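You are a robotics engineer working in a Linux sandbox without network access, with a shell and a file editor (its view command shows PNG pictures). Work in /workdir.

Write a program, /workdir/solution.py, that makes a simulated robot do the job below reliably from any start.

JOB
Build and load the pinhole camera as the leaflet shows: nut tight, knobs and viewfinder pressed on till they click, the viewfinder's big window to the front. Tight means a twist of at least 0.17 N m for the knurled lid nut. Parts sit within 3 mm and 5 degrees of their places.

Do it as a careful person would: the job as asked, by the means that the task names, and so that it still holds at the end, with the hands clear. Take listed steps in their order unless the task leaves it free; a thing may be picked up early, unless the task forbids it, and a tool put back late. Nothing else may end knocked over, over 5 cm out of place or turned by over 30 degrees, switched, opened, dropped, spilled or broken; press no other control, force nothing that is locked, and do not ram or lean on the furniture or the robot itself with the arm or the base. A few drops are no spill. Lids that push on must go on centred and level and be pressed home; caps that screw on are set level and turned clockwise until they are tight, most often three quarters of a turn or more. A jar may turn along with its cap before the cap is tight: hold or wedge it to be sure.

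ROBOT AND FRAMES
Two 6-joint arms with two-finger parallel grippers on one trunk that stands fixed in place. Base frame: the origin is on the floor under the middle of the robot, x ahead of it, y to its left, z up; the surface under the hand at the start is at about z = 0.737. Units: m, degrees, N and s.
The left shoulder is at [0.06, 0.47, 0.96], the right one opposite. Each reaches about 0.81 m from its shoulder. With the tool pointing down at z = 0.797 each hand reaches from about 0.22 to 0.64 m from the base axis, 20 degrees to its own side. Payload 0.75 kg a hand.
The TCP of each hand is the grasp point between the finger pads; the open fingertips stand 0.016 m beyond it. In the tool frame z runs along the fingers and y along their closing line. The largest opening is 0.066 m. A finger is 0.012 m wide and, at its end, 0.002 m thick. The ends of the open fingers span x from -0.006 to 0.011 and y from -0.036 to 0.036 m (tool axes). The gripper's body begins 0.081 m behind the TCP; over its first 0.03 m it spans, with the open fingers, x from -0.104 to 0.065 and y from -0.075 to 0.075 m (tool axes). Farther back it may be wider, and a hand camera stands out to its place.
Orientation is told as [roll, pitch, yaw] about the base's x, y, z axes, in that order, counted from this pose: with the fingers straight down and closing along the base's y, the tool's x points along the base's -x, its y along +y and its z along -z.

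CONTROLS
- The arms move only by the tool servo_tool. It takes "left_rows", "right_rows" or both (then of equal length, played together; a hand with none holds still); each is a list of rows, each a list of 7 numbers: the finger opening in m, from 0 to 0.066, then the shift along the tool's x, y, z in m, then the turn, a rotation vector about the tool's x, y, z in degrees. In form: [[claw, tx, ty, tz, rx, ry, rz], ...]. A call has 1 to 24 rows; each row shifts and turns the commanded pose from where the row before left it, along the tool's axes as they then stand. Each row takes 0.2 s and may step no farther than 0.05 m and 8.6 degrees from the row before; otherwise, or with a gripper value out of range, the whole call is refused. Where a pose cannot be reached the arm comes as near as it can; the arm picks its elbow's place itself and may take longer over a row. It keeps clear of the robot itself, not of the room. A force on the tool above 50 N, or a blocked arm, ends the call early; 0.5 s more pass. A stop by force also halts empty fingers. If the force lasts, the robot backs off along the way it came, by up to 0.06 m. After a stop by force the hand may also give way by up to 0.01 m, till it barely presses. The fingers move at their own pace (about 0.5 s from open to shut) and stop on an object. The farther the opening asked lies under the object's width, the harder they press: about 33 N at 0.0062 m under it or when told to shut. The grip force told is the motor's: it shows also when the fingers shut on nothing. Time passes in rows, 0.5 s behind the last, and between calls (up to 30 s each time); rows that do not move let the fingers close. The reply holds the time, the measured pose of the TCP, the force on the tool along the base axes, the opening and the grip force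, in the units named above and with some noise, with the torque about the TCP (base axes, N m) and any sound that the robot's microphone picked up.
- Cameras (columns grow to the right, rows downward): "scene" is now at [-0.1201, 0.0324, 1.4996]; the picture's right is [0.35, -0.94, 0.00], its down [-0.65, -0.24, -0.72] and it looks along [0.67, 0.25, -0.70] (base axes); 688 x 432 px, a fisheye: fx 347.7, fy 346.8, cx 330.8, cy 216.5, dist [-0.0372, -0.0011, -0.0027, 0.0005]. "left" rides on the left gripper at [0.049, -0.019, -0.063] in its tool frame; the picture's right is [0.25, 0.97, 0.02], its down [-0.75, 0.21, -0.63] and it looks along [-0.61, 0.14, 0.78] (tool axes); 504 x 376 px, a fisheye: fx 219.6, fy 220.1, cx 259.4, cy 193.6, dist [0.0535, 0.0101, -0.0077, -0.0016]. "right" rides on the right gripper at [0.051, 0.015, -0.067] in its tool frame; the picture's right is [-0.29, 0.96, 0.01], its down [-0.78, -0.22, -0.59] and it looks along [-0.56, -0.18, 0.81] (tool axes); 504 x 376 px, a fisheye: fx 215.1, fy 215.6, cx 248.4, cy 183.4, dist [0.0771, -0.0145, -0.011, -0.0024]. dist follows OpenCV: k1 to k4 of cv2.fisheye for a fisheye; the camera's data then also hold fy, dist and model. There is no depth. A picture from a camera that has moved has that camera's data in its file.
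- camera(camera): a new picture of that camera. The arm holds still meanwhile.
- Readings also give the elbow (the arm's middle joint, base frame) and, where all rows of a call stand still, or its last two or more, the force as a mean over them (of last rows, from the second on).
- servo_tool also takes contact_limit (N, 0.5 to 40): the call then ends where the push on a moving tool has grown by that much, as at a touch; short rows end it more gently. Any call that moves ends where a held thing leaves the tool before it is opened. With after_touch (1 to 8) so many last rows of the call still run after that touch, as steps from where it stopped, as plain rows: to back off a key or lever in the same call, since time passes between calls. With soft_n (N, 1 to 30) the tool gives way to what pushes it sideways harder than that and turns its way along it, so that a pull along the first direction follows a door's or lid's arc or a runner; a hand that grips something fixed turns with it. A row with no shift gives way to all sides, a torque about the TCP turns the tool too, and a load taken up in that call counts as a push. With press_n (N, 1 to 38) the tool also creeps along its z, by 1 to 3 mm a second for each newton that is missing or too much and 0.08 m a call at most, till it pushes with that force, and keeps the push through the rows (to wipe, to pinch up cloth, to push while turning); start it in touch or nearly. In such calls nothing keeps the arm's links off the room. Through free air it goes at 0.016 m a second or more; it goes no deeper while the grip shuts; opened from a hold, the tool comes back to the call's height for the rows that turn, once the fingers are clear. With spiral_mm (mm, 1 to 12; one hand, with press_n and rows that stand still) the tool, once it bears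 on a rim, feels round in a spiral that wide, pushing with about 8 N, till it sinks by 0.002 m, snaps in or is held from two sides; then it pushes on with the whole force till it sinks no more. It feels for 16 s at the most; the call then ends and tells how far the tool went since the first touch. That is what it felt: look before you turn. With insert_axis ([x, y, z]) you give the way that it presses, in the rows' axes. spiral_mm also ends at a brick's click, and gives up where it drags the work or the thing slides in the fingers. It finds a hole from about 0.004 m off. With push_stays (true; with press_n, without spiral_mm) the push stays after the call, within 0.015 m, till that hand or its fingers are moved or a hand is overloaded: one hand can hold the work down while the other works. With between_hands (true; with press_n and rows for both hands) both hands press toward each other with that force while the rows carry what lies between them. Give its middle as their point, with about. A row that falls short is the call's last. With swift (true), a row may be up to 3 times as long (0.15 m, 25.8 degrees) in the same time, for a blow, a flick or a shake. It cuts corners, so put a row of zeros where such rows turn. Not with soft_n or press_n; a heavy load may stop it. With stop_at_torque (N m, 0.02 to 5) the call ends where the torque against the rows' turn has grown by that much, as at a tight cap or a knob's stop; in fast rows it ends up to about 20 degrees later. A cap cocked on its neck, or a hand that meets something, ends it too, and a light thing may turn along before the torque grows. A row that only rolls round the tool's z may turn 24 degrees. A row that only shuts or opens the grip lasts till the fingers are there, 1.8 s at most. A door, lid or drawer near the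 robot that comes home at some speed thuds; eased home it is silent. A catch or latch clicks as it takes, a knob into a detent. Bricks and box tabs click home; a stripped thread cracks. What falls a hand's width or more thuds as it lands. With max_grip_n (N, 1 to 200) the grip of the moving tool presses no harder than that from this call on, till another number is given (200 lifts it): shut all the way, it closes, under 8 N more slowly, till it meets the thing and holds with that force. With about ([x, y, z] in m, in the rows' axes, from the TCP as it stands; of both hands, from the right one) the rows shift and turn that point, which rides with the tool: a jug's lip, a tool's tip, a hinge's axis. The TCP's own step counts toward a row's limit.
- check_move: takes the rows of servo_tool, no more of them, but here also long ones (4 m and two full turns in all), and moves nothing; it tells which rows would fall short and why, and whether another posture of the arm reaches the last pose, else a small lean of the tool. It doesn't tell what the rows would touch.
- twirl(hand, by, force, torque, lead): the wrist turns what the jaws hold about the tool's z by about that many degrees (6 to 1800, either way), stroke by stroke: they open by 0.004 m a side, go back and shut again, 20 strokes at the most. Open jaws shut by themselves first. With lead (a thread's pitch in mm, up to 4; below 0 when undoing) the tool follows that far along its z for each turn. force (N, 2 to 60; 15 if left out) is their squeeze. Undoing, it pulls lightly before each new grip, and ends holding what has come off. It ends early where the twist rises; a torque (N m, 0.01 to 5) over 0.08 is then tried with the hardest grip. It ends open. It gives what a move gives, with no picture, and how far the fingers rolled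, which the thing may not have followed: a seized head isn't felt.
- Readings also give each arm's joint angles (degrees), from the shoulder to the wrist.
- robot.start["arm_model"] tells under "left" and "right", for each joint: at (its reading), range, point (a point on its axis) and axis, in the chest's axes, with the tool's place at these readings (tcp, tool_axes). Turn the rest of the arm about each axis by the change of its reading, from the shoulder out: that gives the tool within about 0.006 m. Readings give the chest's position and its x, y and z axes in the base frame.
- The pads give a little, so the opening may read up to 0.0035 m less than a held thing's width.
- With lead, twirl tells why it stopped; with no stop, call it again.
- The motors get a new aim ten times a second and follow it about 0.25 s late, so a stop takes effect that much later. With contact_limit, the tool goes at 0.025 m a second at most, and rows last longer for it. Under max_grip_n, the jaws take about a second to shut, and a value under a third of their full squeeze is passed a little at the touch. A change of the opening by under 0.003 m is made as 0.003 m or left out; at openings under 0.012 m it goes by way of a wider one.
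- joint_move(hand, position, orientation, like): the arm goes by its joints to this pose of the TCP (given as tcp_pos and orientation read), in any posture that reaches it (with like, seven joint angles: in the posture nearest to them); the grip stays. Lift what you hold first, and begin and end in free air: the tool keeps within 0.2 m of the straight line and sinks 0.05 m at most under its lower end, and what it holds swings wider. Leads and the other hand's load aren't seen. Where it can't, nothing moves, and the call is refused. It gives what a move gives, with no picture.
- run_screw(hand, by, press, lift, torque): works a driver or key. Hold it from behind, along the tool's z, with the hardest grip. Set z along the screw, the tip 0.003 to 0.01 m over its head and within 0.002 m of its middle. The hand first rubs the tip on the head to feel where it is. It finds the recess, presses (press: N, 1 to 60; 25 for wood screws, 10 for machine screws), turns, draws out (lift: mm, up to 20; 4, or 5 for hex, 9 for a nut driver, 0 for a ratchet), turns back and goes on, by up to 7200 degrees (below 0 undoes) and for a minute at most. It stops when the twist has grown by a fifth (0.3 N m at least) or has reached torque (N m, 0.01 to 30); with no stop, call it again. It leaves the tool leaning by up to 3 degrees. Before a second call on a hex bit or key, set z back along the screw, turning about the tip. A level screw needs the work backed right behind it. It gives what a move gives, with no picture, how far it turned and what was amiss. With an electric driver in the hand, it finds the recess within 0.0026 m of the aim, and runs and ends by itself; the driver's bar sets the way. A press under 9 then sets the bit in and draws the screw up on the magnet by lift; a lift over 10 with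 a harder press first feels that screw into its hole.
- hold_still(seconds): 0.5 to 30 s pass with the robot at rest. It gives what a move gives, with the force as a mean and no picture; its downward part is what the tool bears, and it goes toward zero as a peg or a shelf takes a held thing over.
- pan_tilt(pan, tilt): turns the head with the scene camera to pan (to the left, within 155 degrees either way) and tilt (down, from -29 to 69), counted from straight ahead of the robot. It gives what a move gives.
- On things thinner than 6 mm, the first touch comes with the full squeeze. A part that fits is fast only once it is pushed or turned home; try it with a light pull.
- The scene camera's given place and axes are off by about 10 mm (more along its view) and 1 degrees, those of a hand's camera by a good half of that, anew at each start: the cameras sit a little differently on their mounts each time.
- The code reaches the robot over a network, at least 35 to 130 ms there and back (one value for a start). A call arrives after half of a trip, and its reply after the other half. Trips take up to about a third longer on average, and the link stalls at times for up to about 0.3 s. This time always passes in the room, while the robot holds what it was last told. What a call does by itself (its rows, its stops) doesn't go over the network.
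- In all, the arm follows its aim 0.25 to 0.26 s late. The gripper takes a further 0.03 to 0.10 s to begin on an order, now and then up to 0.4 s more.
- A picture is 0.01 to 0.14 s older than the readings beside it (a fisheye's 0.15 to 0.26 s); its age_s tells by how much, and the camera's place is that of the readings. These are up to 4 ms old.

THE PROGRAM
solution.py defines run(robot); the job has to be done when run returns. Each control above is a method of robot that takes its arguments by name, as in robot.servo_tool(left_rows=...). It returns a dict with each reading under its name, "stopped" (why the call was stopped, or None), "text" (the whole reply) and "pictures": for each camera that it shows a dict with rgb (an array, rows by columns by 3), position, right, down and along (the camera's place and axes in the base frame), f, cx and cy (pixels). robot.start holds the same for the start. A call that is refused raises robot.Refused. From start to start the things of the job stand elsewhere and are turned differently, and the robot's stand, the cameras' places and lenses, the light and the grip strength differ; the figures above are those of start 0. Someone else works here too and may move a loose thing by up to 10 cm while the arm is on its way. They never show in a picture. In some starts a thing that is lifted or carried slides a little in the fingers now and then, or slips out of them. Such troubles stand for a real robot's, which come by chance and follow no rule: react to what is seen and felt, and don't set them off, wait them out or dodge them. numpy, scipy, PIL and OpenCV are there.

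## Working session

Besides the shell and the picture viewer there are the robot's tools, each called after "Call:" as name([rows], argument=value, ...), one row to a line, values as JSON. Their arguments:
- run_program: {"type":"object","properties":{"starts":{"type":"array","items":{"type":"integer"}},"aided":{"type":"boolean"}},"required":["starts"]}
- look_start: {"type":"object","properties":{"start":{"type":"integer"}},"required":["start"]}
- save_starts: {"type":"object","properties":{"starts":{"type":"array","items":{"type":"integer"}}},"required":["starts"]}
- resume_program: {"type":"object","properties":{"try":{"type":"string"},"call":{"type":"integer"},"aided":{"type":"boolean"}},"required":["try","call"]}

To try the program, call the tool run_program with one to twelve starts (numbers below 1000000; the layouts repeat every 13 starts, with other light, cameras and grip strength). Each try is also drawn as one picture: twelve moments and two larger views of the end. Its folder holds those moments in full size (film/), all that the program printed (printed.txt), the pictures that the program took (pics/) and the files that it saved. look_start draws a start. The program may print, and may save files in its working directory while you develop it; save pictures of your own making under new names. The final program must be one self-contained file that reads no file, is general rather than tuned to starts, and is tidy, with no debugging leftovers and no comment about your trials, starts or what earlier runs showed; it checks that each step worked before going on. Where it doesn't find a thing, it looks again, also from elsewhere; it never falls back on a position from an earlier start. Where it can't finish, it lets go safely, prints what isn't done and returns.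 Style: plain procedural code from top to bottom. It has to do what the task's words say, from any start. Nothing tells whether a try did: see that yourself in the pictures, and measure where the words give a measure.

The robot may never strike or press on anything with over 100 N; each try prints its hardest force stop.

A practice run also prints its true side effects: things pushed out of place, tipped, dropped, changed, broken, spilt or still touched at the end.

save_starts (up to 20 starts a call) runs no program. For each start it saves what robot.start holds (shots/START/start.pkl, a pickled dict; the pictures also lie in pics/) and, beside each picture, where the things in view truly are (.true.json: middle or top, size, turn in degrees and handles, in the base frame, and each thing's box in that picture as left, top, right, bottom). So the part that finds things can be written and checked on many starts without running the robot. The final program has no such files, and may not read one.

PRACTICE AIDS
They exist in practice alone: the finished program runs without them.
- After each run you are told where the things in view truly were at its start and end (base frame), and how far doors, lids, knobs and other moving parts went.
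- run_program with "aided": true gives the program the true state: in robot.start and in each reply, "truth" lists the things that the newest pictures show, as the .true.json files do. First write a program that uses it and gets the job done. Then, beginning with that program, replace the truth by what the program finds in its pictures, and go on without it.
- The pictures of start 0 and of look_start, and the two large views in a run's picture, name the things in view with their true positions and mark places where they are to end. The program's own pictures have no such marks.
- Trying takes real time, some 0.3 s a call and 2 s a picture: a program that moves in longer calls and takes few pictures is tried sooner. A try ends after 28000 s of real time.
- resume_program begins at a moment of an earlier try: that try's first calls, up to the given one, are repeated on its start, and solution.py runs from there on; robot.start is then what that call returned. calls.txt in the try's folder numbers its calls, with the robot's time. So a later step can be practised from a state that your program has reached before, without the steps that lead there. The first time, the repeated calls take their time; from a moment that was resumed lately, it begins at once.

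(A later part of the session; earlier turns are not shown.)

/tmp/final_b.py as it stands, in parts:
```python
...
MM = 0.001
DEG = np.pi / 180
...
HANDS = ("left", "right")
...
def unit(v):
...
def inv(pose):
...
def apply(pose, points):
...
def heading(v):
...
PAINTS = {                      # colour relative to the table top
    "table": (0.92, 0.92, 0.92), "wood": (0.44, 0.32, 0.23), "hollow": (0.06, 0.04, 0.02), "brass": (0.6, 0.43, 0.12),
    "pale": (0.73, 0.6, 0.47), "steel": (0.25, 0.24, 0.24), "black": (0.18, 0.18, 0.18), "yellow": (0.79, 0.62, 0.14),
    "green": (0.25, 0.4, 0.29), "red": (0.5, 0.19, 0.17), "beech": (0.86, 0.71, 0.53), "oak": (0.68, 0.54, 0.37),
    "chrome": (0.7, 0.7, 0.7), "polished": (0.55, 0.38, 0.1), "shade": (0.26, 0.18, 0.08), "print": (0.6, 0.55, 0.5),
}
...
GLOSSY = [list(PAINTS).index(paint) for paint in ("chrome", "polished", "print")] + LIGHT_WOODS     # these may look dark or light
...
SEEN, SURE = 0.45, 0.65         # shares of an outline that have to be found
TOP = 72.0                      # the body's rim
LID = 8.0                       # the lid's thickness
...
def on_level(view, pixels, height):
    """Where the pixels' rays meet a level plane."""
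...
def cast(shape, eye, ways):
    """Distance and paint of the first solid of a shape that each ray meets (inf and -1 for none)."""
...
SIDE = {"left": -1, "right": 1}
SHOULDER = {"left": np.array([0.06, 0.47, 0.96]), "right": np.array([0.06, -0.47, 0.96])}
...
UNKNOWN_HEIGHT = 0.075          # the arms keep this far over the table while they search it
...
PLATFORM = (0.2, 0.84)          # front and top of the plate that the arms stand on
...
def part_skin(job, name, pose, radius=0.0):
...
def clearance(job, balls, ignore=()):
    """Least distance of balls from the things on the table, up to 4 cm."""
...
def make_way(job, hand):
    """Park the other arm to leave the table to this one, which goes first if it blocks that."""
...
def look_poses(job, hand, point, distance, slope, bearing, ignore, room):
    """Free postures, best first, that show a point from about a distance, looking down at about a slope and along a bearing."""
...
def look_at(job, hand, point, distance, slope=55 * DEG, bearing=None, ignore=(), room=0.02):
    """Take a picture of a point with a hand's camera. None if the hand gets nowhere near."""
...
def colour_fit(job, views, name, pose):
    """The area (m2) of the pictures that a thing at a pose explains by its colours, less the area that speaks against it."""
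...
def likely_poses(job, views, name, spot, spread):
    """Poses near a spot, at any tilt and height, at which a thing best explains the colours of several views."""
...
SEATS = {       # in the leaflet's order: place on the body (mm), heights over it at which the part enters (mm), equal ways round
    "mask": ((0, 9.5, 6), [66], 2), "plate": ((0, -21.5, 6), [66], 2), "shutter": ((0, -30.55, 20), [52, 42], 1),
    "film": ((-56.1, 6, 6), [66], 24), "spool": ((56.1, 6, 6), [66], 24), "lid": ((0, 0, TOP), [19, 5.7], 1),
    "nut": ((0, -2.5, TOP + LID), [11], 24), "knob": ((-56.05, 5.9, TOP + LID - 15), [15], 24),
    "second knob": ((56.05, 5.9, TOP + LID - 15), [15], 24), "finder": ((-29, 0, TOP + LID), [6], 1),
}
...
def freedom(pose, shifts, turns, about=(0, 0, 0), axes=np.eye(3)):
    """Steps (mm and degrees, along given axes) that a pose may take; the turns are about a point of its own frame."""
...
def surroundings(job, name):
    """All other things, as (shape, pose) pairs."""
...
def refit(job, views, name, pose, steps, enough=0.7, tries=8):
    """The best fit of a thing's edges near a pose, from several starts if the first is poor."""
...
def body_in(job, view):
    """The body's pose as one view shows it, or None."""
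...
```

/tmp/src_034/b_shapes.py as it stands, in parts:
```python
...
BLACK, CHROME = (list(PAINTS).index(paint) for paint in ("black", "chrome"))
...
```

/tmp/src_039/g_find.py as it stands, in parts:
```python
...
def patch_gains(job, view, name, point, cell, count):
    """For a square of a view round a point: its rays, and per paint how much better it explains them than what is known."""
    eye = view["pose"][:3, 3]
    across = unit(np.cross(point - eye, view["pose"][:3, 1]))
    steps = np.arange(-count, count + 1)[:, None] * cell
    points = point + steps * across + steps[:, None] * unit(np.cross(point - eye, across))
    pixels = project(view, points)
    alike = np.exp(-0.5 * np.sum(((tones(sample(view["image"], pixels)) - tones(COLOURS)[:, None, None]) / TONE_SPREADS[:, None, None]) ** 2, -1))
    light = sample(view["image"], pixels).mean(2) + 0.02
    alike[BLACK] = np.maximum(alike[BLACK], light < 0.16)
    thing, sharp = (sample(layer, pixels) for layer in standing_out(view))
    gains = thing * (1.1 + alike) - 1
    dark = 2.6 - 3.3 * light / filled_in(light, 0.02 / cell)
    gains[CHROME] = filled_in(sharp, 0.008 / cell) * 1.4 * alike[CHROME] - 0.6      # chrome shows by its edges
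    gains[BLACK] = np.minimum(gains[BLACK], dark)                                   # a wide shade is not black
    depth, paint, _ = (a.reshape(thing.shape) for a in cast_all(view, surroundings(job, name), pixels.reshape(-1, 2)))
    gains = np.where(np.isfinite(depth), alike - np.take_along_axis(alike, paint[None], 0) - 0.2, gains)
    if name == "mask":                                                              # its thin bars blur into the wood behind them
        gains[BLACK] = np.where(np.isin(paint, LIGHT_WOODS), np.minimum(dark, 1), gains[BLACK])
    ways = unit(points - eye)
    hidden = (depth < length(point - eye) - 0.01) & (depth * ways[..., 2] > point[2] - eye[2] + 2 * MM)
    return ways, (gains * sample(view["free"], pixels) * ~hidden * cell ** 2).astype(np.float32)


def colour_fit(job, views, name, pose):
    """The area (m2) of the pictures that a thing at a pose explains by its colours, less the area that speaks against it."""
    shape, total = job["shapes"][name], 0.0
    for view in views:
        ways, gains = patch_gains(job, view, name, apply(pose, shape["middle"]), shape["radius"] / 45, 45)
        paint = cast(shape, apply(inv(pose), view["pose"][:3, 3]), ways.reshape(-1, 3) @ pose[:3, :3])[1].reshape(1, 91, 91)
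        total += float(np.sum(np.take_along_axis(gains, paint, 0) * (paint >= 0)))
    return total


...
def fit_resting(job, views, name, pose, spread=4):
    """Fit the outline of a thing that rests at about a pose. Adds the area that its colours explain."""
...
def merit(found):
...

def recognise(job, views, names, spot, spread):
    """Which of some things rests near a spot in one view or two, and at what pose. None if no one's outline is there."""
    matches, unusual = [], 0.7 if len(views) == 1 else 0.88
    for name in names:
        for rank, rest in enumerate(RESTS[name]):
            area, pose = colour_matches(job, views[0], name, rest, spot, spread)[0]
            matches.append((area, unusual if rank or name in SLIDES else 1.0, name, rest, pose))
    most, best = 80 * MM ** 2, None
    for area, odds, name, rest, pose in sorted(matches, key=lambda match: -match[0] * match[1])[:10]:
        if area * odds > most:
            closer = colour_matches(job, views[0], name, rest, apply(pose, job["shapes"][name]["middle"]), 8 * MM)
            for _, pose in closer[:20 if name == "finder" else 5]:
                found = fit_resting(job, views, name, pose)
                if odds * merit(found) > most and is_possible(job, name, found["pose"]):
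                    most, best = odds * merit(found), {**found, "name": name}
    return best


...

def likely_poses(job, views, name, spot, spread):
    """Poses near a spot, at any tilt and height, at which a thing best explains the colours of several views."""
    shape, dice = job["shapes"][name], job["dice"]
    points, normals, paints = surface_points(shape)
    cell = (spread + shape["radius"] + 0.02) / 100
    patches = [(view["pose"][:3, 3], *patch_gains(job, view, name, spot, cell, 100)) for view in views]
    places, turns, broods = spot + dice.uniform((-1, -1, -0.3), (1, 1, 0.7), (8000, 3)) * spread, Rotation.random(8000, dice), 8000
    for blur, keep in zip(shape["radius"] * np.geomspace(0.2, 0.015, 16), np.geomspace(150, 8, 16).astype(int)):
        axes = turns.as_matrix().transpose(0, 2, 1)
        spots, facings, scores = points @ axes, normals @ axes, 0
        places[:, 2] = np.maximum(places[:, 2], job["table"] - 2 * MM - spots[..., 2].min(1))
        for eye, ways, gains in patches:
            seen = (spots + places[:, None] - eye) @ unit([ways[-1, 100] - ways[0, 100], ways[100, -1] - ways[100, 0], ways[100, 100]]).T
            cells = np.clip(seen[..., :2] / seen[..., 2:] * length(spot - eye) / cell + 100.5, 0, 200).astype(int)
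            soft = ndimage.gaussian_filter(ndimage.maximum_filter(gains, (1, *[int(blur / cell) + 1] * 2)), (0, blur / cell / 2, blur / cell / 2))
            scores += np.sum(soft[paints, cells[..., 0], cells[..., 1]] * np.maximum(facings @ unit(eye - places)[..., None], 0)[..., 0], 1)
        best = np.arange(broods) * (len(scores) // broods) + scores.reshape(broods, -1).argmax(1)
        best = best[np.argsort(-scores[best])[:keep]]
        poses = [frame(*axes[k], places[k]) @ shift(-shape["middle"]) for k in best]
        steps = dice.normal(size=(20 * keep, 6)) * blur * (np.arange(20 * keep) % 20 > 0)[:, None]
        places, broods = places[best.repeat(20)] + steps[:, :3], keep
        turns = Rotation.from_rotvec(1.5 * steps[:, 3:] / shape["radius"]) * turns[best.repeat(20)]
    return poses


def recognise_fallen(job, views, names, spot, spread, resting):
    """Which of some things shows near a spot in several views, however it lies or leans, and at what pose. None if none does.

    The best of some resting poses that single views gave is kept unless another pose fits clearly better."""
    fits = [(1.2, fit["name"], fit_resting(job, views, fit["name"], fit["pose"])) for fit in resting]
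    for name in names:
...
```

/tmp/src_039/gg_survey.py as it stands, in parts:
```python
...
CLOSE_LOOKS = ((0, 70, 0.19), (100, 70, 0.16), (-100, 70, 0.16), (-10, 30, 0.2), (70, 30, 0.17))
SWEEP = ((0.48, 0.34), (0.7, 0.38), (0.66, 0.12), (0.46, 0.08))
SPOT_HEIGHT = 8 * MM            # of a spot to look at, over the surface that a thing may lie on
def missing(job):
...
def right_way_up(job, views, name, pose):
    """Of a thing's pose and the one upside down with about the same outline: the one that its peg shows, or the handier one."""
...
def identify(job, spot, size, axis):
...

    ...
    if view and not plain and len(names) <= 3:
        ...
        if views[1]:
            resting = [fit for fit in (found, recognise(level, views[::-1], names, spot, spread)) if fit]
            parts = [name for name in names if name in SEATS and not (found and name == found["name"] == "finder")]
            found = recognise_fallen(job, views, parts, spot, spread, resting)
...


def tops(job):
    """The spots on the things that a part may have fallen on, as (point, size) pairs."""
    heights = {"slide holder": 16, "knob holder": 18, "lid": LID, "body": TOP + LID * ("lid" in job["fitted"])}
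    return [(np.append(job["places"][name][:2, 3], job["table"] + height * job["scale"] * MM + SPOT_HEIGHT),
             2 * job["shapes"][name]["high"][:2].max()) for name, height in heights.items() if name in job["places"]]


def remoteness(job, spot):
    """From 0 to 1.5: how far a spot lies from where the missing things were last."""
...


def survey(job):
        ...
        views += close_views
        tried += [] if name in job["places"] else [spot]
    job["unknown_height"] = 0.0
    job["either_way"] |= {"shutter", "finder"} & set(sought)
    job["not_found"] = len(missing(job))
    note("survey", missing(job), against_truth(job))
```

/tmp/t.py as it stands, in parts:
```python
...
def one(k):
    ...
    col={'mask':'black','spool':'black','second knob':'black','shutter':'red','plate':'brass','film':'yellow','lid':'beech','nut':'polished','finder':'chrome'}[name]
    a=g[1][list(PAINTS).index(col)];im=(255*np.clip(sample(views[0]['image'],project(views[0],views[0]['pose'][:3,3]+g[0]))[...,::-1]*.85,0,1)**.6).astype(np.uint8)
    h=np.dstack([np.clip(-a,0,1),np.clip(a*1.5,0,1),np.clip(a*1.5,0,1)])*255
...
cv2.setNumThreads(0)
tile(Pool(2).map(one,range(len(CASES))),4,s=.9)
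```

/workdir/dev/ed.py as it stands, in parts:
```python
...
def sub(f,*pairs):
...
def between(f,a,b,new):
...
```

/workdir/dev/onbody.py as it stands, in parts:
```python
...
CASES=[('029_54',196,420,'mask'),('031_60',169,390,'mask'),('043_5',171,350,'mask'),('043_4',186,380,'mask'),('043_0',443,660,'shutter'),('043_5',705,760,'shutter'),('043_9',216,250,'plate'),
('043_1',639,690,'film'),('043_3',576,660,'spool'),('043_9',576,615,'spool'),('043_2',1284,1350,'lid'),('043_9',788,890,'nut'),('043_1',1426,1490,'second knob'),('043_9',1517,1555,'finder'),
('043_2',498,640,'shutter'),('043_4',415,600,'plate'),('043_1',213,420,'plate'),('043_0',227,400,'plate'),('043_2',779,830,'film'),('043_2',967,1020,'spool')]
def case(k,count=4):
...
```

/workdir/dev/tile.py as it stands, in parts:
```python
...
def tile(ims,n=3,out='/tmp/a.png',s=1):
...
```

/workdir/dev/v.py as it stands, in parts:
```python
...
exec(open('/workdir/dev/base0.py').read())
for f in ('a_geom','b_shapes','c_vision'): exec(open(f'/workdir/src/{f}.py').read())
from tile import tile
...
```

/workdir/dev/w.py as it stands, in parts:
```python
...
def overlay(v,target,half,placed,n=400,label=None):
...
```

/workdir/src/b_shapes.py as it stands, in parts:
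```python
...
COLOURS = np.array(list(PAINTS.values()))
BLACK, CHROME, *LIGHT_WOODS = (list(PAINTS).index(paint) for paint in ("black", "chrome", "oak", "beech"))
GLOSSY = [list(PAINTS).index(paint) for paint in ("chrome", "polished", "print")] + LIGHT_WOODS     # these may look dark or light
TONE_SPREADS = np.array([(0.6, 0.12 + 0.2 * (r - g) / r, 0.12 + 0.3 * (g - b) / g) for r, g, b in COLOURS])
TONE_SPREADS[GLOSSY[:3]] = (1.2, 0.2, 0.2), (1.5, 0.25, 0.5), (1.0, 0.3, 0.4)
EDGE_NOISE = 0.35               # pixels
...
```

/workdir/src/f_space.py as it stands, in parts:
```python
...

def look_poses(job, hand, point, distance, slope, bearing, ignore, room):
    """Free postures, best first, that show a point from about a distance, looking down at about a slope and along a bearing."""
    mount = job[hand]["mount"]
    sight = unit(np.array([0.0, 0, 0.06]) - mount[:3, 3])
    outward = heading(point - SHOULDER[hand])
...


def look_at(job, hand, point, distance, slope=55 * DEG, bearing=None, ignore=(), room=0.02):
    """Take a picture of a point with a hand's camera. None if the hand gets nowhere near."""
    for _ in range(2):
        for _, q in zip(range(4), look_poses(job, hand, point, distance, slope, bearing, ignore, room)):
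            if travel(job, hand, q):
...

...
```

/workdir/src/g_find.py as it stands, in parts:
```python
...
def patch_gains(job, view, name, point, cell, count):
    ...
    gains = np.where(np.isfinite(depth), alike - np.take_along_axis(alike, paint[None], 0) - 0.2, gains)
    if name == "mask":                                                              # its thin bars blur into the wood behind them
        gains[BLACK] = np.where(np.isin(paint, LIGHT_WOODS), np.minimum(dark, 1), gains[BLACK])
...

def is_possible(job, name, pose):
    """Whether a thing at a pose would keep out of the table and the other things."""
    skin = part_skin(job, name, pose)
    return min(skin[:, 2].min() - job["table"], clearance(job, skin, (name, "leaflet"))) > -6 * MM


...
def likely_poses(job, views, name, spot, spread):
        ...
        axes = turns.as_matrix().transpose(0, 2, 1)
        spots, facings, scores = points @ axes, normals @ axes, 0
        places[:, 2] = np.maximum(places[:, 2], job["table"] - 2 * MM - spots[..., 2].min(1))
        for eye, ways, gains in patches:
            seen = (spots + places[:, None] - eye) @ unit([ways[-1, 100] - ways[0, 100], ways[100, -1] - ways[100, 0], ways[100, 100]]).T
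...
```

View /tmp/a.png

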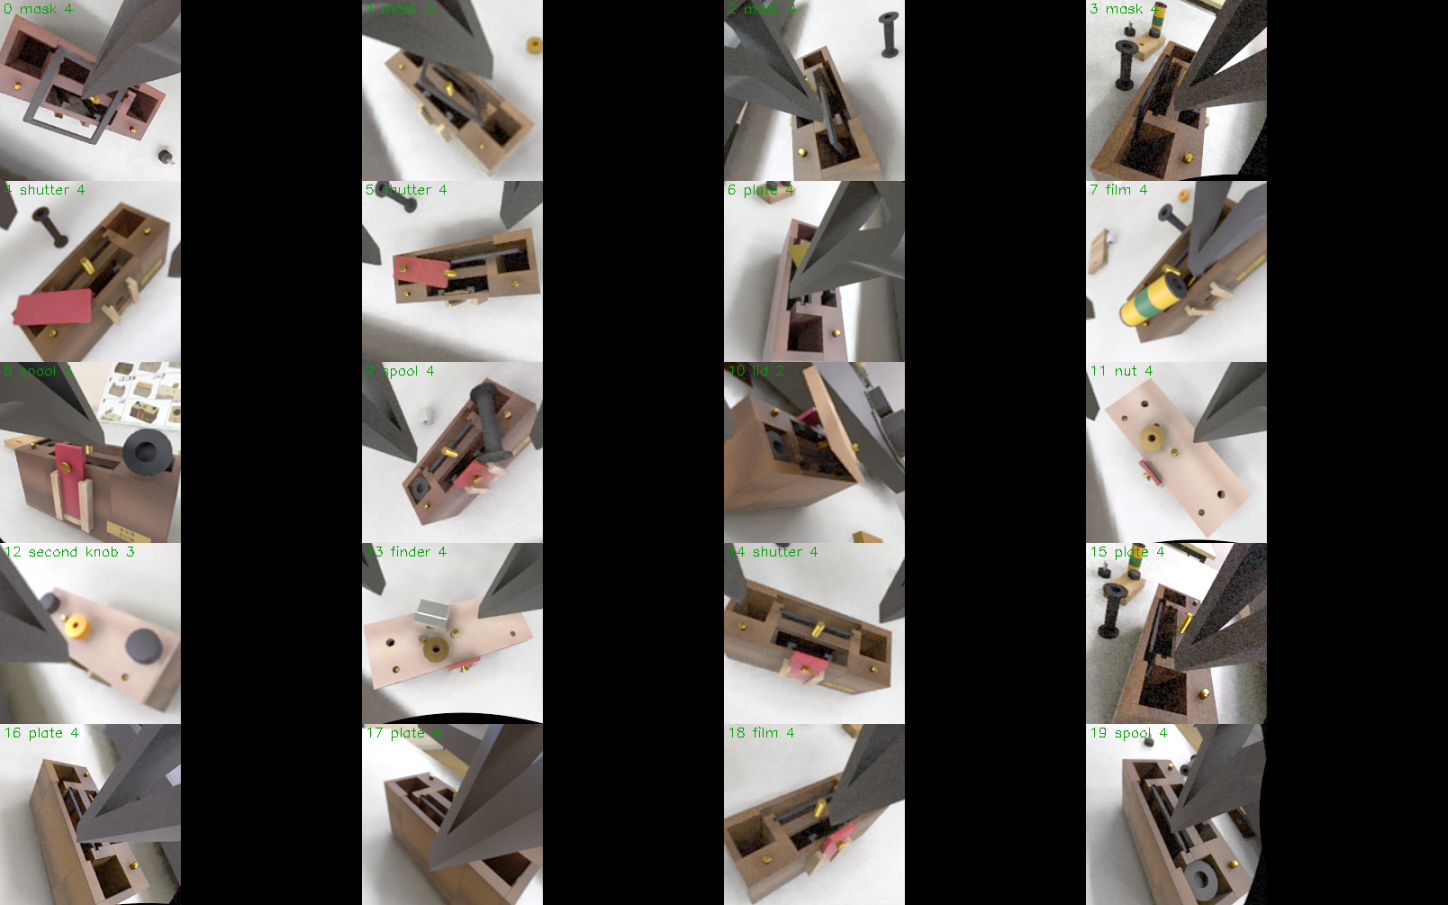

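```bash
cd /workdir && sed -i 's/a=g\[1\]\[list(PAINTS).index(col)\];/a=g[1][list(PAINTS).index(col)]\/(.085\/100)**2;/; s/range(len(CASES))),4,s=.9/[0,1,2,3,4,5,7,9,10,11,12,13]),4,s=.9/' /tmp/t.py; python3 /tmp/t.py 2>&1 | tail -3; grep -n "def make_view" -A28 src/e_look.py | cut -d- -f2-
```

```text
41:def make_view(job, camera, picture):
    """A picture with its camera's best known pose, in colours relative to the table, and its usable pixels."""
    view = {key: picture[key] for key in ("f", "fy", "cx", "cy", "dist", "rgb")}
    axes = Rotation.from_matrix(np.column_stack([picture["right"], picture["down"], picture["along"]])).as_matrix()
    view.update(camera=camera, table=job["table"], pose=frame(*axes.T, picture["position"]))
    rgb = view["rgb"].astype(np.float32)
    free = np.zeros(rgb.shape[:2], bool)
    free[2:-2, 2:-2] = True
    free &= np.linalg.norm(pixel_grid(rgb) - np.array(rgb.shape[1::-1]) / 2, axis=2) < rgb.shape[1] / 2 - 5
    view["fingers"] = np.full(free.shape, np.inf)
    if camera in HANDS:
        arm = job[camera]
        view.update(q=arm["q"], width=arm["width"])
        if arm["fingers_seen"]:
            view["pose"] = tool_pose(job, camera) @ arm["mount"]
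            free &= np.isinf(finger_depth(view, arm["mount"], arm["width"]))
            view["fingers"] = finger_depth(view, inv(tool_pose(job, OTHER[camera])) @ view["pose"], job[OTHER[camera]]["width"])
    table = in_work_area(on_level(view, pixel_grid(rgb, 4), job["table"])) & free[::4, ::4]
    colours = rgb[::4, ::4][table if table.sum() > 300 else free[::4, ::4]]
    brightness = colours.min(1)
    white = np.median(colours[brightness >= 0.8 * np.percentile(brightness, 93)], 0)
    view.update(image=rgb / np.maximum(white, 10), free=free.astype(np.float32))
    return view


def snap(job, camera):
    return make_view(job, camera, job["robot"].camera(camera=camera)["pictures"][camera])
```

View /tmp/a.png

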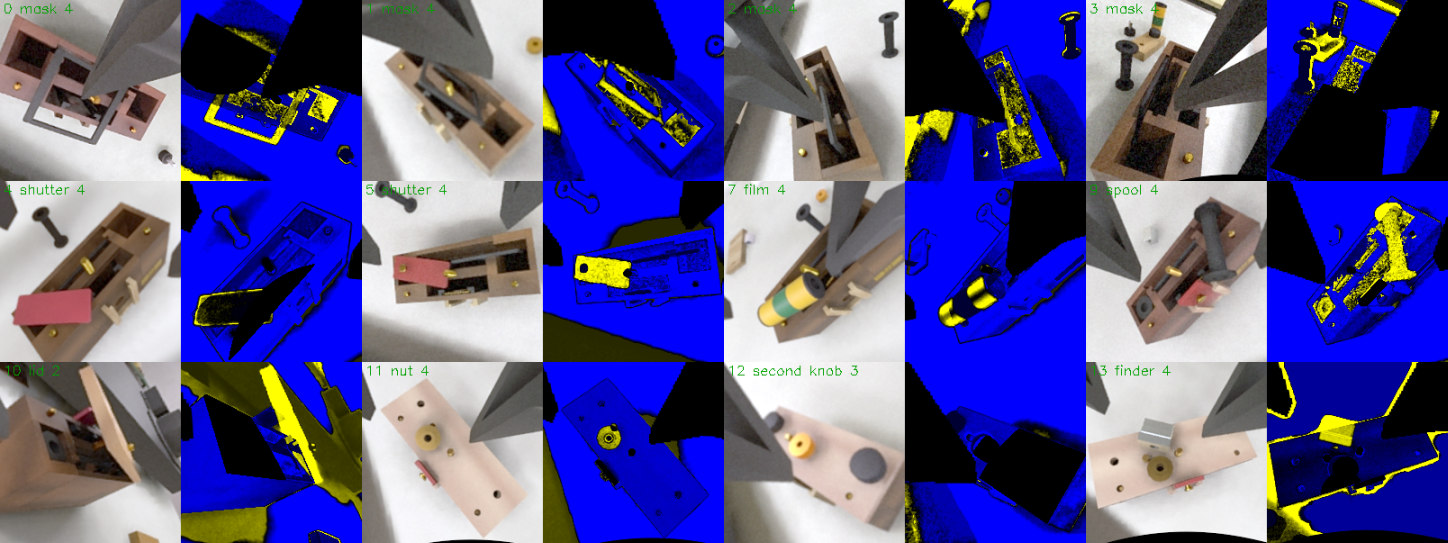

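```bash
cd /workdir && cat dev/ed.py && cat > /tmp/e.py <<'E'
exec(open('/workdir/dev/ed.py').read())
sub('b_shapes','''BLACK, CHROME, *LIGHT_WOODS = (list(PAINTS).index(paint) for paint in ("black", "chrome", "oak", "beech"))''',
'''BLACK, HOLLOW, RED, CHROME, *LIGHT_WOODS = (list(PAINTS).index(paint) for paint in ("black", "hollow", "red", "chrome", "oak", "beech"))''')
sub('b_shapes','''TONE_SPREADS[GLOSSY[:3]] = (1.2, 0.2, 0.2), (1.5, 0.25, 0.5), (1.0, 0.3, 0.4)''','''TONE_SPREADS[[RED, *GLOSSY[:3]]] = (0.6, 0.25, 0.3), (1.2, 0.2, 0.2), (1.5, 0.25, 0.5), (1.0, 0.3, 0.4)''')
sub('f_space','''def look_poses(job, hand, point, distance, slope, bearing, ignore, room):
    """Free postures, best first, that show a point from about a distance, looking down at about a slope and along a bearing."""
    mount = job[hand]["mount"]
    sight = unit(np.array([0.0, 0, 0.06]) - mount[:3, 3])''','''def look_poses(job, hand, point, distance, slope, bearing, ignore, room, wide):
    """Free postures, best first, that show a point from about a distance, looking down at about a slope and along a bearing.

    A wide look keeps the fingers farther aside."""
    mount = job[hand]["mount"]
    sight = unit((0.2 if wide else 0.06) * Z - mount[:3, 3])''')
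sub('f_space','ignore=(), room=0.02):','ignore=(), room=0.02, wide=False):')
sub('f_space','bearing, ignore, room)):','bearing, ignore, room, wide)):')
sub('g_find','''    if name == "mask":                                                              # its''','''    gains[BLACK] *= np.where(paint == HOLLOW, np.clip(light / 0.06 - 1.7, 0, 1), 1) # nor is the dark of a chamber
    if name == "mask":                                                              # its''')
sub('g_find','''def is_possible(job, name, pose):
    """Whether a thing at a pose would keep out of the table and the other things."""
    skin = part_skin(job, name, pose)
    return min(skin[:, 2].min() - job["table"], clearance(job, skin, (name, "leaflet"))) > -6 * MM
''','''def in_body(job, points):
    """For some points: whether each lies in one of the body's open chambers, and whether it lies in the solid."""
    grid = np.mgrid[-90:91, -50:51]
    depth, paint = (a.reshape(181, 101) for a in cast(job["shapes"]["body"], 50 * Z, unit(grid.reshape(2, -1).T @ [X, Y] * MM - 50 * Z)))
    local = apply(inv(job["places"].get("body", np.eye(4))), points)
    cell = tuple(np.clip(local[..., k] / MM + half + 0.5, 0, 2 * half).astype(int) for k, half in enumerate((90, 50)))
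    under, hollow = local[..., 2] < 50 - depth[cell] - MM, ndimage.binary_dilation(paint == HOLLOW, iterations=2)[cell]
    return under & hollow, under & ~hollow


def is_possible(job, name, pose):
    """Whether a thing at a pose would keep out of the table and the other things."""
    skin = part_skin(job, name, pose)
    return min(skin[:, 2].min() - job["table"], clearance(job, skin[~in_body(job, skin[:, :3])[0]], (name, "leaflet"))) > -6 * MM
''')
sub('g_find','''        spots, facings, scores = points @ axes, normals @ axes, 0
        places[:, 2] = np.maximum(places[:, 2], job["table"] - 2 * MM - spots[..., 2].min(1))
''','''        spots = points @ axes
        places[:, 2] = np.maximum(places[:, 2], job["table"] - 2 * MM - spots[..., 2].min(1))
        sunk, walled = in_body(job, spots + places[:, None])
        facings, scores = normals @ axes * ~(sunk | walled)[..., None], -0.3 * len(views) * cell ** 2 * walled.sum(1)
''')
E
python3 /tmp/e.py; cat > /tmp/t.py <<'E'
exec(open('/workdir/dev/onbody.py').read())
from multiprocessing import Pool
def one(k):
    t=time.time();job,views,name=case(k);B=job['places']['body'];p=apply(B,(TOP+8+LID*('lid' in job['fitted']))*MM*Z)
    fits=[]
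    for pose in likely_poses(job,views,name,p,.07):
        for start in (turned_over(job, name, pose, axis) for axis in (0 * X, X, Y, Z)[:4 if name in ("shutter", "lid") else 1]):
            f=refit(job, views, name, start, freedom(start, (3, 3, 3), (6, 6, 6), job["shapes"][name]["middle"]), 0.65, 2)
            f['area']=colour_fit(job,views,name,f['pose'])/len(views);f['ok']=is_possible(job,name,f['pose']);f['start']=start;fits.append(f)
    fits.sort(key=lambda f:-max(f['area'],1e-6)*f['share']**2)
    print(k,name,'%.0fs'%(time.time()-t),[(round(f['share'],2),round(f['area']*1e6),f['count'],int(f['ok'])) for f in fits[:4]])
    f=fits[0];sh=job['shapes'][name]
    return [overlay(v,apply(f['pose'],sh['middle']),.06,[(sh,f['pose'],surroundings(job,name))],180,'%d %s'%(k,name)) for v in views[:2]]
cv2.setNumThreads(0)
ks=[int(a) for a in sys.argv[1:]] or range(len(CASES))
tile(sum(Pool(2).map(one,ks,1),[]),8)
E
time OMP_NUM_THREADS=1 OPENBLAS_NUM_THREADS=1 python3 /tmp/t.py 2>&1 | tail -22 | sort -n
```

```text
import os;os.chdir('/workdir')
def sub(f,*pairs):
    s=open(f).read()
    for a,b in zip(pairs[::2],pairs[1::2]):
        assert a in s,(f,a); s=s.replace(a,b)
    open(f,'w').write(s)
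def between(f,a,b,new):
    s=open(f).read();i=s.index(a);j=s.index(b,i) if b else len(s);open(f,'w').write(s[:i]+new+s[j:])
0 mask 3s [(0.79, 335, 1331, 1), (0.79, 336, 1333, 1), (0.79, 336, 1334, 1), (0.79, 336, 1336, 1)]
1 mask 4s [(0.51, 84, 808, 1), (0.37, 77, 1075, 1), (0.34, 81, 1021, 1), (0.35, 65, 1120, 1)]
2 mask 3s [(0.22, -36, 1071, 1), (0.21, -229, 1403, 1), (0.2, -79, 867, 1), (0.17, -133, 1037, 1)]
3 mask 4s [(0.37, 167, 790, 0), (0.36, 159, 814, 0), (0.31, 181, 807, 0), (0.36, 127, 805, 0)]
4 shutter 7s [(0.58, 83, 766, 1), (0.58, 83, 766, 1), (0.58, 83, 766, 1), (0.58, 83, 766, 1)]
5 shutter 6s [(0.77, 413, 621, 1), (0.76, 413, 621, 1), (0.76, 415, 630, 1), (0.76, 413, 611, 1)]
6 plate 3s [(0.84, 303, 648, 1), (0.84, 303, 648, 1), (0.84, 303, 649, 1), (0.84, 303, 649, 1)]
7 film 4s [(0.88, 290, 730, 1), (0.88, 290, 730, 1), (0.87, 290, 730, 1), (0.87, 290, 730, 1)]
8 spool 3s [(0.91, 584, 675, 0), (0.91, 584, 672, 0), (0.91, 543, 750, 0), (0.91, 543, 752, 0)]
9 spool 3s [(0.81, 452, 713, 1), (0.81, 452, 708, 1), (0.81, 452, 709, 1), (0.81, 452, 710, 1)]
10 lid 5s [(0.52, 2796, 328, 1), (0.44, 2515, 259, 0), (0.45, 2207, 240, 1), (0.42, 2345, 242, 0)]
11 nut 4s [(0.15, 71, 575, 1), (0.12, 77, 548, 1), (0.12, 73, 565, 1), (0.11, 79, 565, 1)]
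12 second knob 3s [(0.69, 141, 375, 1), (0.66, 141, 390, 1), (0.64, 138, 411, 1), (0.63, 138, 416, 1)]
13 finder 4s [(0.5, 230, 781, 1), (0.47, 225, 831, 1), (0.44, 225, 1077, 1), (0.44, 228, 1057, 1)]
14 shutter 7s [(0.4, -141, 393, 0), (0.4, -140, 442, 0), (0.4, -152, 416, 0), (0.39, -156, 414, 0)]
15 plate 4s [(0.37, 136, 433, 1), (0.38, 130, 444, 1), (0.37, 134, 462, 1), (0.38, 125, 403, 1)]
16 plate 3s [(0.58, 22, 203, 1), (0.36, 39, 286, 1), (0.24, 61, 191, 1), (0.25, 34, 281, 1)]
17 plate 3s [(0.29, 84, 452, 1), (0.23, 82, 514, 1), (0.24, 67, 510, 1), (0.17, 54, 496, 1)]
18 film 4s [(0.32, -123, 255, 0), (0.23, -133, 186, 0), (0.21, -138, 260, 0), (0.16, -90, 242, 0)]
19 spool 4s [(0.42, 53, 157, 0), (0.39, 36, 135, 0), (0.28, 60, 316, 0), (0.42, 25, 91, 0)]Traceback (most recent call last):
  File "/tmp/e.py", line 2, in <module>
    sub('b_shapes','''BLACK, CHROME, *LIGHT_WOODS = (list(PAINTS).index(paint) for paint in ("black", "chrome", "oak", "beech"))''',
    ~~~^^^^^^^^^^^^^^^^^^^^^^^^^^^^^^^^^^^^^^^^^^^^^^^^^^^^^^^^^^^^^^^^^^^^^^^^^^^^^^^^^^^^^^^^^^^^^^^^^^^^^^^^^^^^^^^^^^^^^^^^^^^^^
    '''BLACK, HOLLOW, RED, CHROME, *LIGHT_WOODS = (list(PAINTS).index(paint) for paint in ("black", "hollow", "red", "chrome", "oak", "beech"))''')
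    ^^^^^^^^^^^^^^^^^^^^^^^^^^^^^^^^^^^^^^^^^^^^^^^^^^^^^^^^^^^^^^^^^^^^^^^^^^^^^^^^^^^^^^^^^^^^^^^^^^^^^^^^^^^^^^^^^^^^^^^^^^^^^^^^^^^^^^^^^^^^^^^
  File "<string>", line 3, in sub
FileNotFoundError: [Errno 2] No such file or directory: 'b_shapes'

real	0m42.004s
user	1m16.797s
sys	0m4.349s
```

View /tmp/a.png

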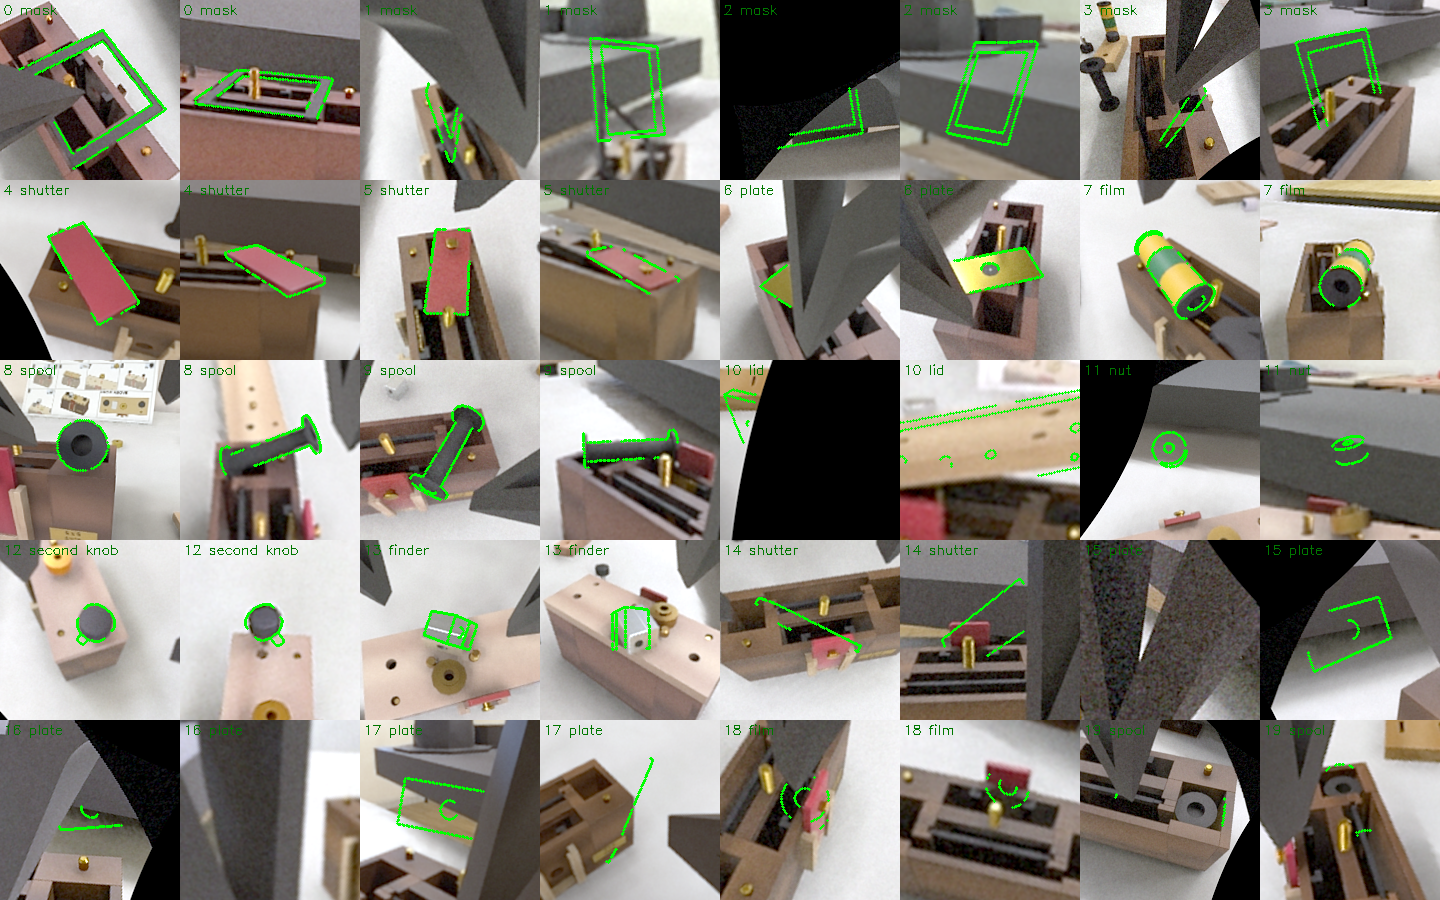

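```bash
cd /workdir && sed -i -E "s/sub\('([a-z_]+)',/sub('src\/\1.py',/" /tmp/e.py && cat >> /tmp/e.py <<'E'
sub('src/g_find.py','''    return ways, (gains * sample''','''    hidden |= np.isinf(depth) & (on_level(view, pixels, view["table"])[..., 0] < PLATFORM[0])
    return ways, (gains * sample''')
E
python3 /tmp/e.py && time OMP_NUM_THREADS=1 OPENBLAS_NUM_THREADS=1 python3 /tmp/t.py 2>&1 | tail -22 | sort -n | cut -c1-90
```

```text
0 mask 4s [(0.8, 281, 1326, 1), (0.8, 282, 1327, 1), (0.79, 282, 1327, 1), (0.79, 283, 133
1 mask 5s [(0.82, 62, 973, 1), (0.82, 61, 971, 1), (0.82, 61, 967, 1), (0.82, 61, 972, 1)]
2 mask 4s [(0.75, -101, 369, 0), (0.69, -100, 423, 0), (0.69, -100, 416, 1), (0.68, -98, 4
3 mask 5s [(0.31, -157, 961, 1), (0.31, -151, 1036, 1), (0.29, -171, 987, 1), (0.29, -123,
4 shutter 8s [(0.58, 468, 767, 1), (0.58, 468, 766, 1), (0.58, 468, 766, 1), (0.58, 468, 7
5 shutter 6s [(0.76, 470, 613, 1), (0.76, 470, 612, 1), (0.76, 469, 604, 1), (0.76, 469, 6
6 plate 4s [(0.84, 303, 648, 1), (0.84, 303, 648, 1), (0.84, 303, 647, 1), (0.84, 303, 647
7 film 4s [(0.88, 258, 718, 1), (0.88, 258, 728, 1), (0.88, 258, 728, 1), (0.87, 258, 721,
8 spool 4s [(0.91, 547, 676, 1), (0.91, 512, 744, 1), (0.91, 512, 745, 1), (0.91, 511, 750
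9 spool 4s [(0.82, 441, 708, 1), (0.81, 435, 714, 1), (0.81, 436, 714, 1), (0.81, 435, 715
10 lid 5s [(0.64, 3037, 276, 0), (0.58, 2948, 315, 0), (0.57, 3078, 298, 0), (0.57, 2930, 
11 nut 4s [(0.21, 31, 453, 1), (0.14, 37, 433, 1), (0.13, 31, 408, 1), (0.12, 36, 439, 1)]
12 second knob 3s [(0.76, 151, 395, 1), (0.75, 151, 395, 1), (0.73, 130, 348, 1), (0.69, 1
13 finder 4s [(0.44, 236, 885, 1), (0.44, 231, 813, 1), (0.43, 236, 898, 1), (0.43, 233, 8
14 shutter 6s [(0.8, 40, 243, 1), (0.81, 38, 273, 1), (0.81, 38, 275, 1), (0.78, 40, 292, 
15 plate 4s [(0.78, 4, 44, 1), (0.66, 4, 68, 1), (0.66, 3, 53, 1), (0.66, 3, 62, 1)]
16 plate 4s [(0.52, 17, 343, 1), (0.56, 14, 249, 1), (0.5, 15, 242, 1), (0.39, 20, 265, 1)
17 plate 4s [(0.46, -30, 305, 1), (0.43, -43, 267, 1), (0.33, -17, 433, 1), (0.31, -51, 49
18 film 4s [(0.27, -63, 281, 1), (0.23, -26, 158, 0), (0.22, -55, 85, 0), (0.21, -37, 116,
19 spool 4s [(0.32, -30, 322, 0), (0.31, -66, 169, 0), (0.31, -35, 164, 0), (0.31, -44, 17
real	0m45.812s
user	1m23.626s
sys	0m5.347s
```

View /tmp/a.png

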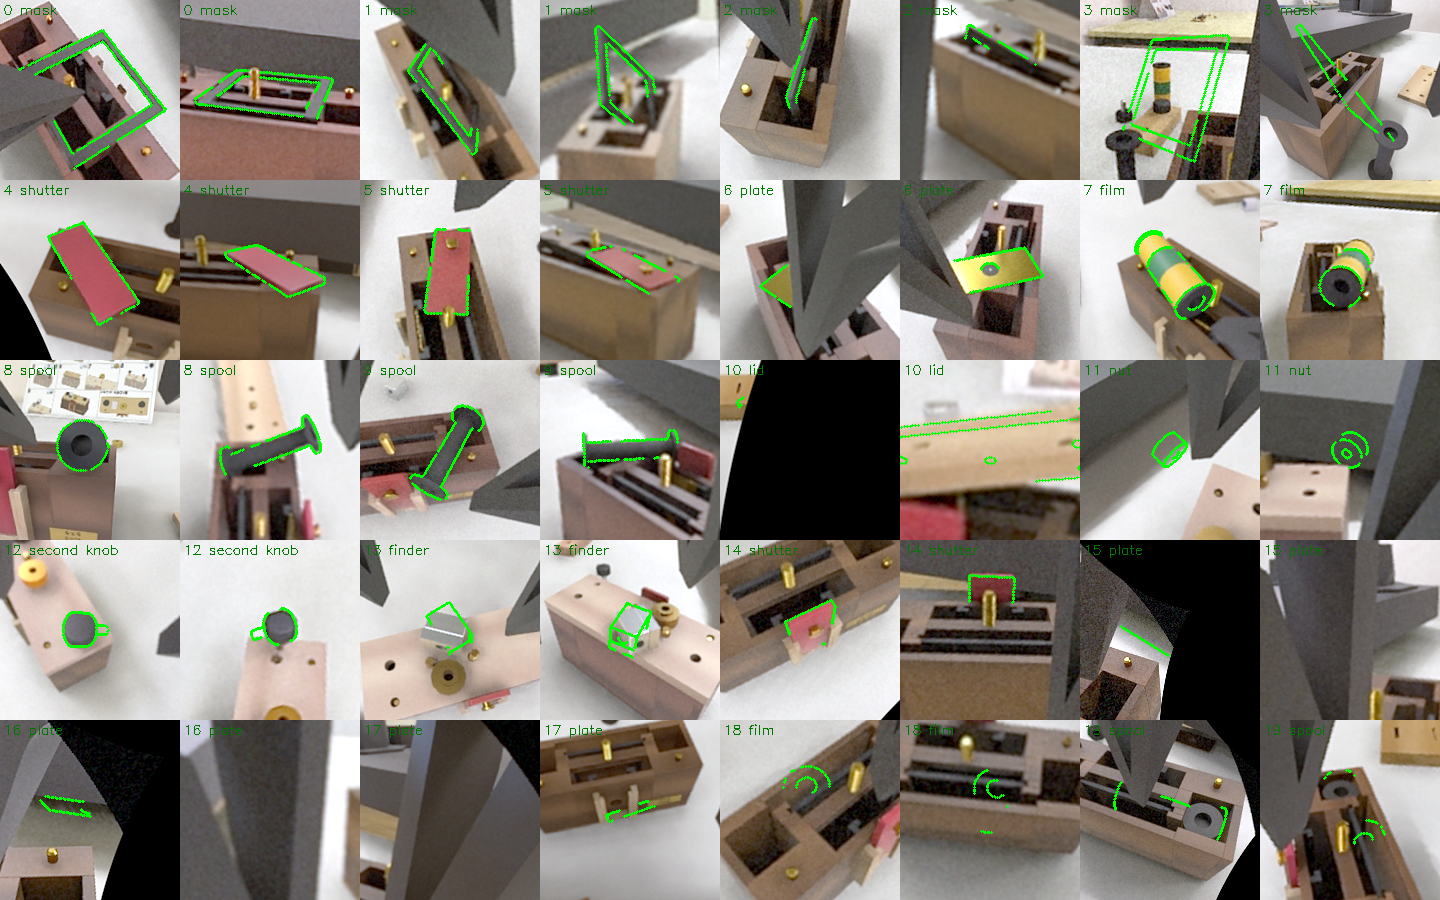

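```bash
cd /workdir && cat > /tmp/e.py <<'E'
exec(open('/workdir/dev/ed.py').read())
between('src/g_find.py','def in_body','def recognise(','''def is_possible(job, name, pose):
    """Whether a thing at a pose would keep out of the table and the other things."""
    skin = part_skin(job, name, pose)
    chambered = sunk_in_body(job, skin[:, :3])[1]
    return min(skin[:, 2].min() - job["table"], clearance(job, skin[~chambered], (name, "leaflet"))) > -6 * MM


''')
sub('src/g_find.py','def colour_fit(','''def sunk_in_body(job, points):
    """For some points: how far each lies under the body's upper side (-inf beside the body), and whether in a chamber."""
    grid = np.mgrid[-90:91, -50:51].reshape(2, -1).T @ [X, Y] * MM
    depth, paint = (a.reshape(181, 101) for a in cast(job["shapes"]["body"], 50 * Z, unit(grid - 50 * Z)))
    local = apply(inv(job["places"].get("body", np.eye(4))), points)
    cell = tuple(np.clip(local[..., k] / MM + half + 0.5, 0, 2 * half).astype(int) for k, half in enumerate((90, 50)))
    sunk = 50 - depth[cell] - local[..., 2]
    return sunk, (sunk > 0) & ndimage.binary_dilation(paint == HOLLOW, iterations=2)[cell]


def colour_fit(''',
'''        paint = cast(shape, apply(inv(pose), view["pose"][:3, 3]), ways.reshape(-1, 3) @ pose[:3, :3])[1].reshape(1, 91, 91)
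        total += float(np.sum(np.take_along_axis(gains, paint, 0) * (paint >= 0)))
''','''        eye, ways = view["pose"][:3, 3], ways.reshape(-1, 3)
        depth, paint = cast(shape, apply(inv(pose), eye), ways @ pose[:3, :3])
        hit = np.flatnonzero(paint >= 0)
        hit = hit[sunk_in_body(job, eye + ways[hit] * depth[hit, None])[0] < MM]
        total += float(gains.reshape(len(PAINTS), -1)[paint[hit], hit].sum())
''','''def likely_poses(job, views, name, spot, spread):''','''def likely_poses(job, views, name, spot, spread, on_body):''',
'''        sunk, walled = in_body(job, spots + places[:, None])
        facings, scores = normals @ axes * ~(sunk | walled)[..., None], -0.3 * len(views) * cell ** 2 * walled.sum(1)
''','''        afloat = np.clip(-2 * MM - sunk_in_body(job, spots + places[:, None])[0].max(1), 0, 0.1) * on_body
        places[:, 2] -= afloat
        sunk, chambered = sunk_in_body(job, spots + places[:, None])
        facings = normals @ axes * (sunk < MM)[..., None]
        scores = -0.3 * len(views) * cell ** 2 * np.sum((sunk > MM) & ~chambered, 1) - (afloat >= 0.1)
''')
between('src/g_find.py','def recognise_fallen',None,'''def recognise_fallen(job, views, names, spot, spread, resting, on_body=False):
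    """Which of some things shows near a spot in several views, however it lies or leans, and at what pose. None if none does.

    The best of some resting poses that single views gave is kept unless another pose fits clearly better."""
    least_share, least_merit = (0.55, 20 * MM ** 2) if len(views) > 2 else (SURE, 60 * MM ** 2)
    fits = [(1.2, fit["name"], fit_resting(job, views, fit["name"], fit["pose"])) for fit in resting if fit]
    for name in names:
        for pose in likely_poses(job, views, name, spot, spread, on_body):
            for start in (turned_over(job, name, pose, axis) for axis in (0 * X, X, Y, Z)[:4 if name in ("shutter", "lid") else 1]):
                found = refit(job, views, name, start, freedom(start, (3, 3, 3), (6, 6, 6), job["shapes"][name]["middle"]), 0.65, 2)
                if found["share"] > least_share and is_possible(job, name, found["pose"]):
                    fits.append((1.0, name, {**found, "area": colour_fit(job, views, name, found["pose"]) / len(views)}))
    fits = [(odds * merit(found) * found["share"], {**found, "name": name}) for odds, name, found in fits if merit(found) > least_merit]
    return max(fits, key=lambda fit: fit[0], default=(0, None))[1]
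''')
sub('src/gg_survey.py','''            resting = [fit for fit in (found, recognise(level, views[::-1], names, spot, spread)) if fit]
''','''            resting = found, recognise(level, views[::-1], names, spot, spread)
''','''SWEEP = (''','''TOP_LOOKS = ((-15, 62), (65, 48))
SWEEP = (''',
'''    """The spots on the things that a part may have fallen on, as (point, size) pairs."""
    heights = {"slide holder": 16, "knob holder": 18, "lid": LID, "body": TOP + LID * ("lid" in job["fitted"])}
''','''    """The spots on the flat things that a part may have fallen on, as (point, size) pairs."""
    heights = {"slide holder": 16, "knob holder": 18, "lid": LID}
''','''def remoteness(''','''def recognise_on_body(job, views, spot):
    """Which missing part lies on the body or sticks in it in some views, and at what pose. None if none does."""
    names, level = [name for name in missing(job) if name in SEATS], {**job, "table": spot[2] - SPOT_HEIGHT}
    resting = [recognise(level, order, names, spot, 0.07) for order in (views, views[::-1])]
    found = recognise_fallen(job, views, names, spot, 0.07, resting, on_body=True)
    note(" on body", len(views), found and (found["name"], round(found["share"], 2), round(found["area"] * 1e6), round(float(found["pose"][2, 2]), 1)))
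    return found if found and is_on_body(job, found["name"], found["pose"]) else None


def is_on_body(job, name, pose):
    """Whether a part at a pose lies on the body or sticks in it."""
    skin = part_skin(job, name, pose)[:, :3]
    return name in SEATS and skin[:, 2].min() > job["table"] + 3 * MM and sunk_in_body(job, skin)[0].max() > -0.02


def search_body(job):
    """Look over the body from four sides, and place a missing part that has fallen on it."""
    spot = apply(job["places"]["body"], ((TOP + LID * ("lid" in job["fitted"])) * job["scale"] * MM + SPOT_HEIGHT) * Z)
    views, job["unknown_height"] = [], 1.8 * UNKNOWN_HEIGHT
    for hand in HANDS:
        make_way(job, hand)
        for side, slope in TOP_LOOKS + job["dice"].uniform(-8, 8, (2, 2)):
            bearing = heading(spot - SHOULDER[hand]) + SIDE[hand] * side * DEG
            views.append(look_at(job, hand, spot, 0.2, slope * DEG, bearing, ("body",), 0.01, wide=True))
    views = [view for view in views if view]
    views = [{**view, "pose": job["places"]["body"] @ inv(body) @ view["pose"]} if body is not None else view
             for view in views for body in [body_in(job, view)]]
    found = len(views) > 1 and recognise_on_body(job, views, spot)
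    if found:
        job["places"][found["name"]] = right_way_up(job, views, found["name"], found["pose"])


def remoteness(''','''        tried += [] if name in job["places"] else [spot]
''','''        tried += [] if name in job["places"] else [spot]
    if 0 < len(set(missing(job)) & set(SEATS)) <= 3 and "body" in job["places"]:
        search_body(job)
''')
E
python3 /tmp/e.py; cat > /tmp/t.py <<'E'
exec(open('/workdir/dev/onbody.py').read())
from multiprocessing import Pool
def note(*a):pass
def one(k):
    t=time.time();job,views,name=case(k);B=job['places']['body'];p=apply(B,(TOP+8+LID*('lid' in job['fitted']))*MM*Z)
    globals()['missing']=lambda job:[name]
    f=recognise_on_body(job,views,p)
    print(k,name,'%.0fs'%(time.time()-t),f and (round(f['share'],2),round(f['area']*1e6),f['count']))
    sh=job['shapes'][name]
    return [overlay(v,apply(f['pose'],sh['middle']),.06,[(sh,f['pose'],surroundings(job,name))],180,'%d %s'%(k,name)) for v in views[:2]] if f else []
cv2.setNumThreads(0)
ks=[int(a) for a in sys.argv[1:]] or range(len(CASES))
tile(sum(Pool(2).map(one,ks,1),[]),8)
E
time OMP_NUM_THREADS=1 OPENBLAS_NUM_THREADS=1 python3 /tmp/t.py 2>&1 | tail -22 | sort -n | cut -c1-90 | tr '\n' ';'
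```

```text
0 mask 6s (0.77, 301, 1258);1 mask 6s (0.82, 101, 971);2 mask 4s None;3 mask 7s None;4 shutter 14s (0.56, 468, 621);5 shutter 12s (0.75, 470, 611);6 plate 6s (0.84, 303, 648);7 film 7s (0.87, 258, 727);8 spool 7s (0.91, 552, 673);9 spool 7s (0.81, 435, 717);10 lid 6s None;11 nut 5s (0.6, 41, 343);12 second knob 9s (0.97, 143, 274);13 finder 68s (0.79, 239, 1258);14 shutter 10s (0.82, 41, 255);15 plate 7s None;16 plate 4s None;17 plate 5s None;18 film 4s None;19 spool 5s None;
real	1m52.023s
user	3m8.850s
sys	0m6.483s
```

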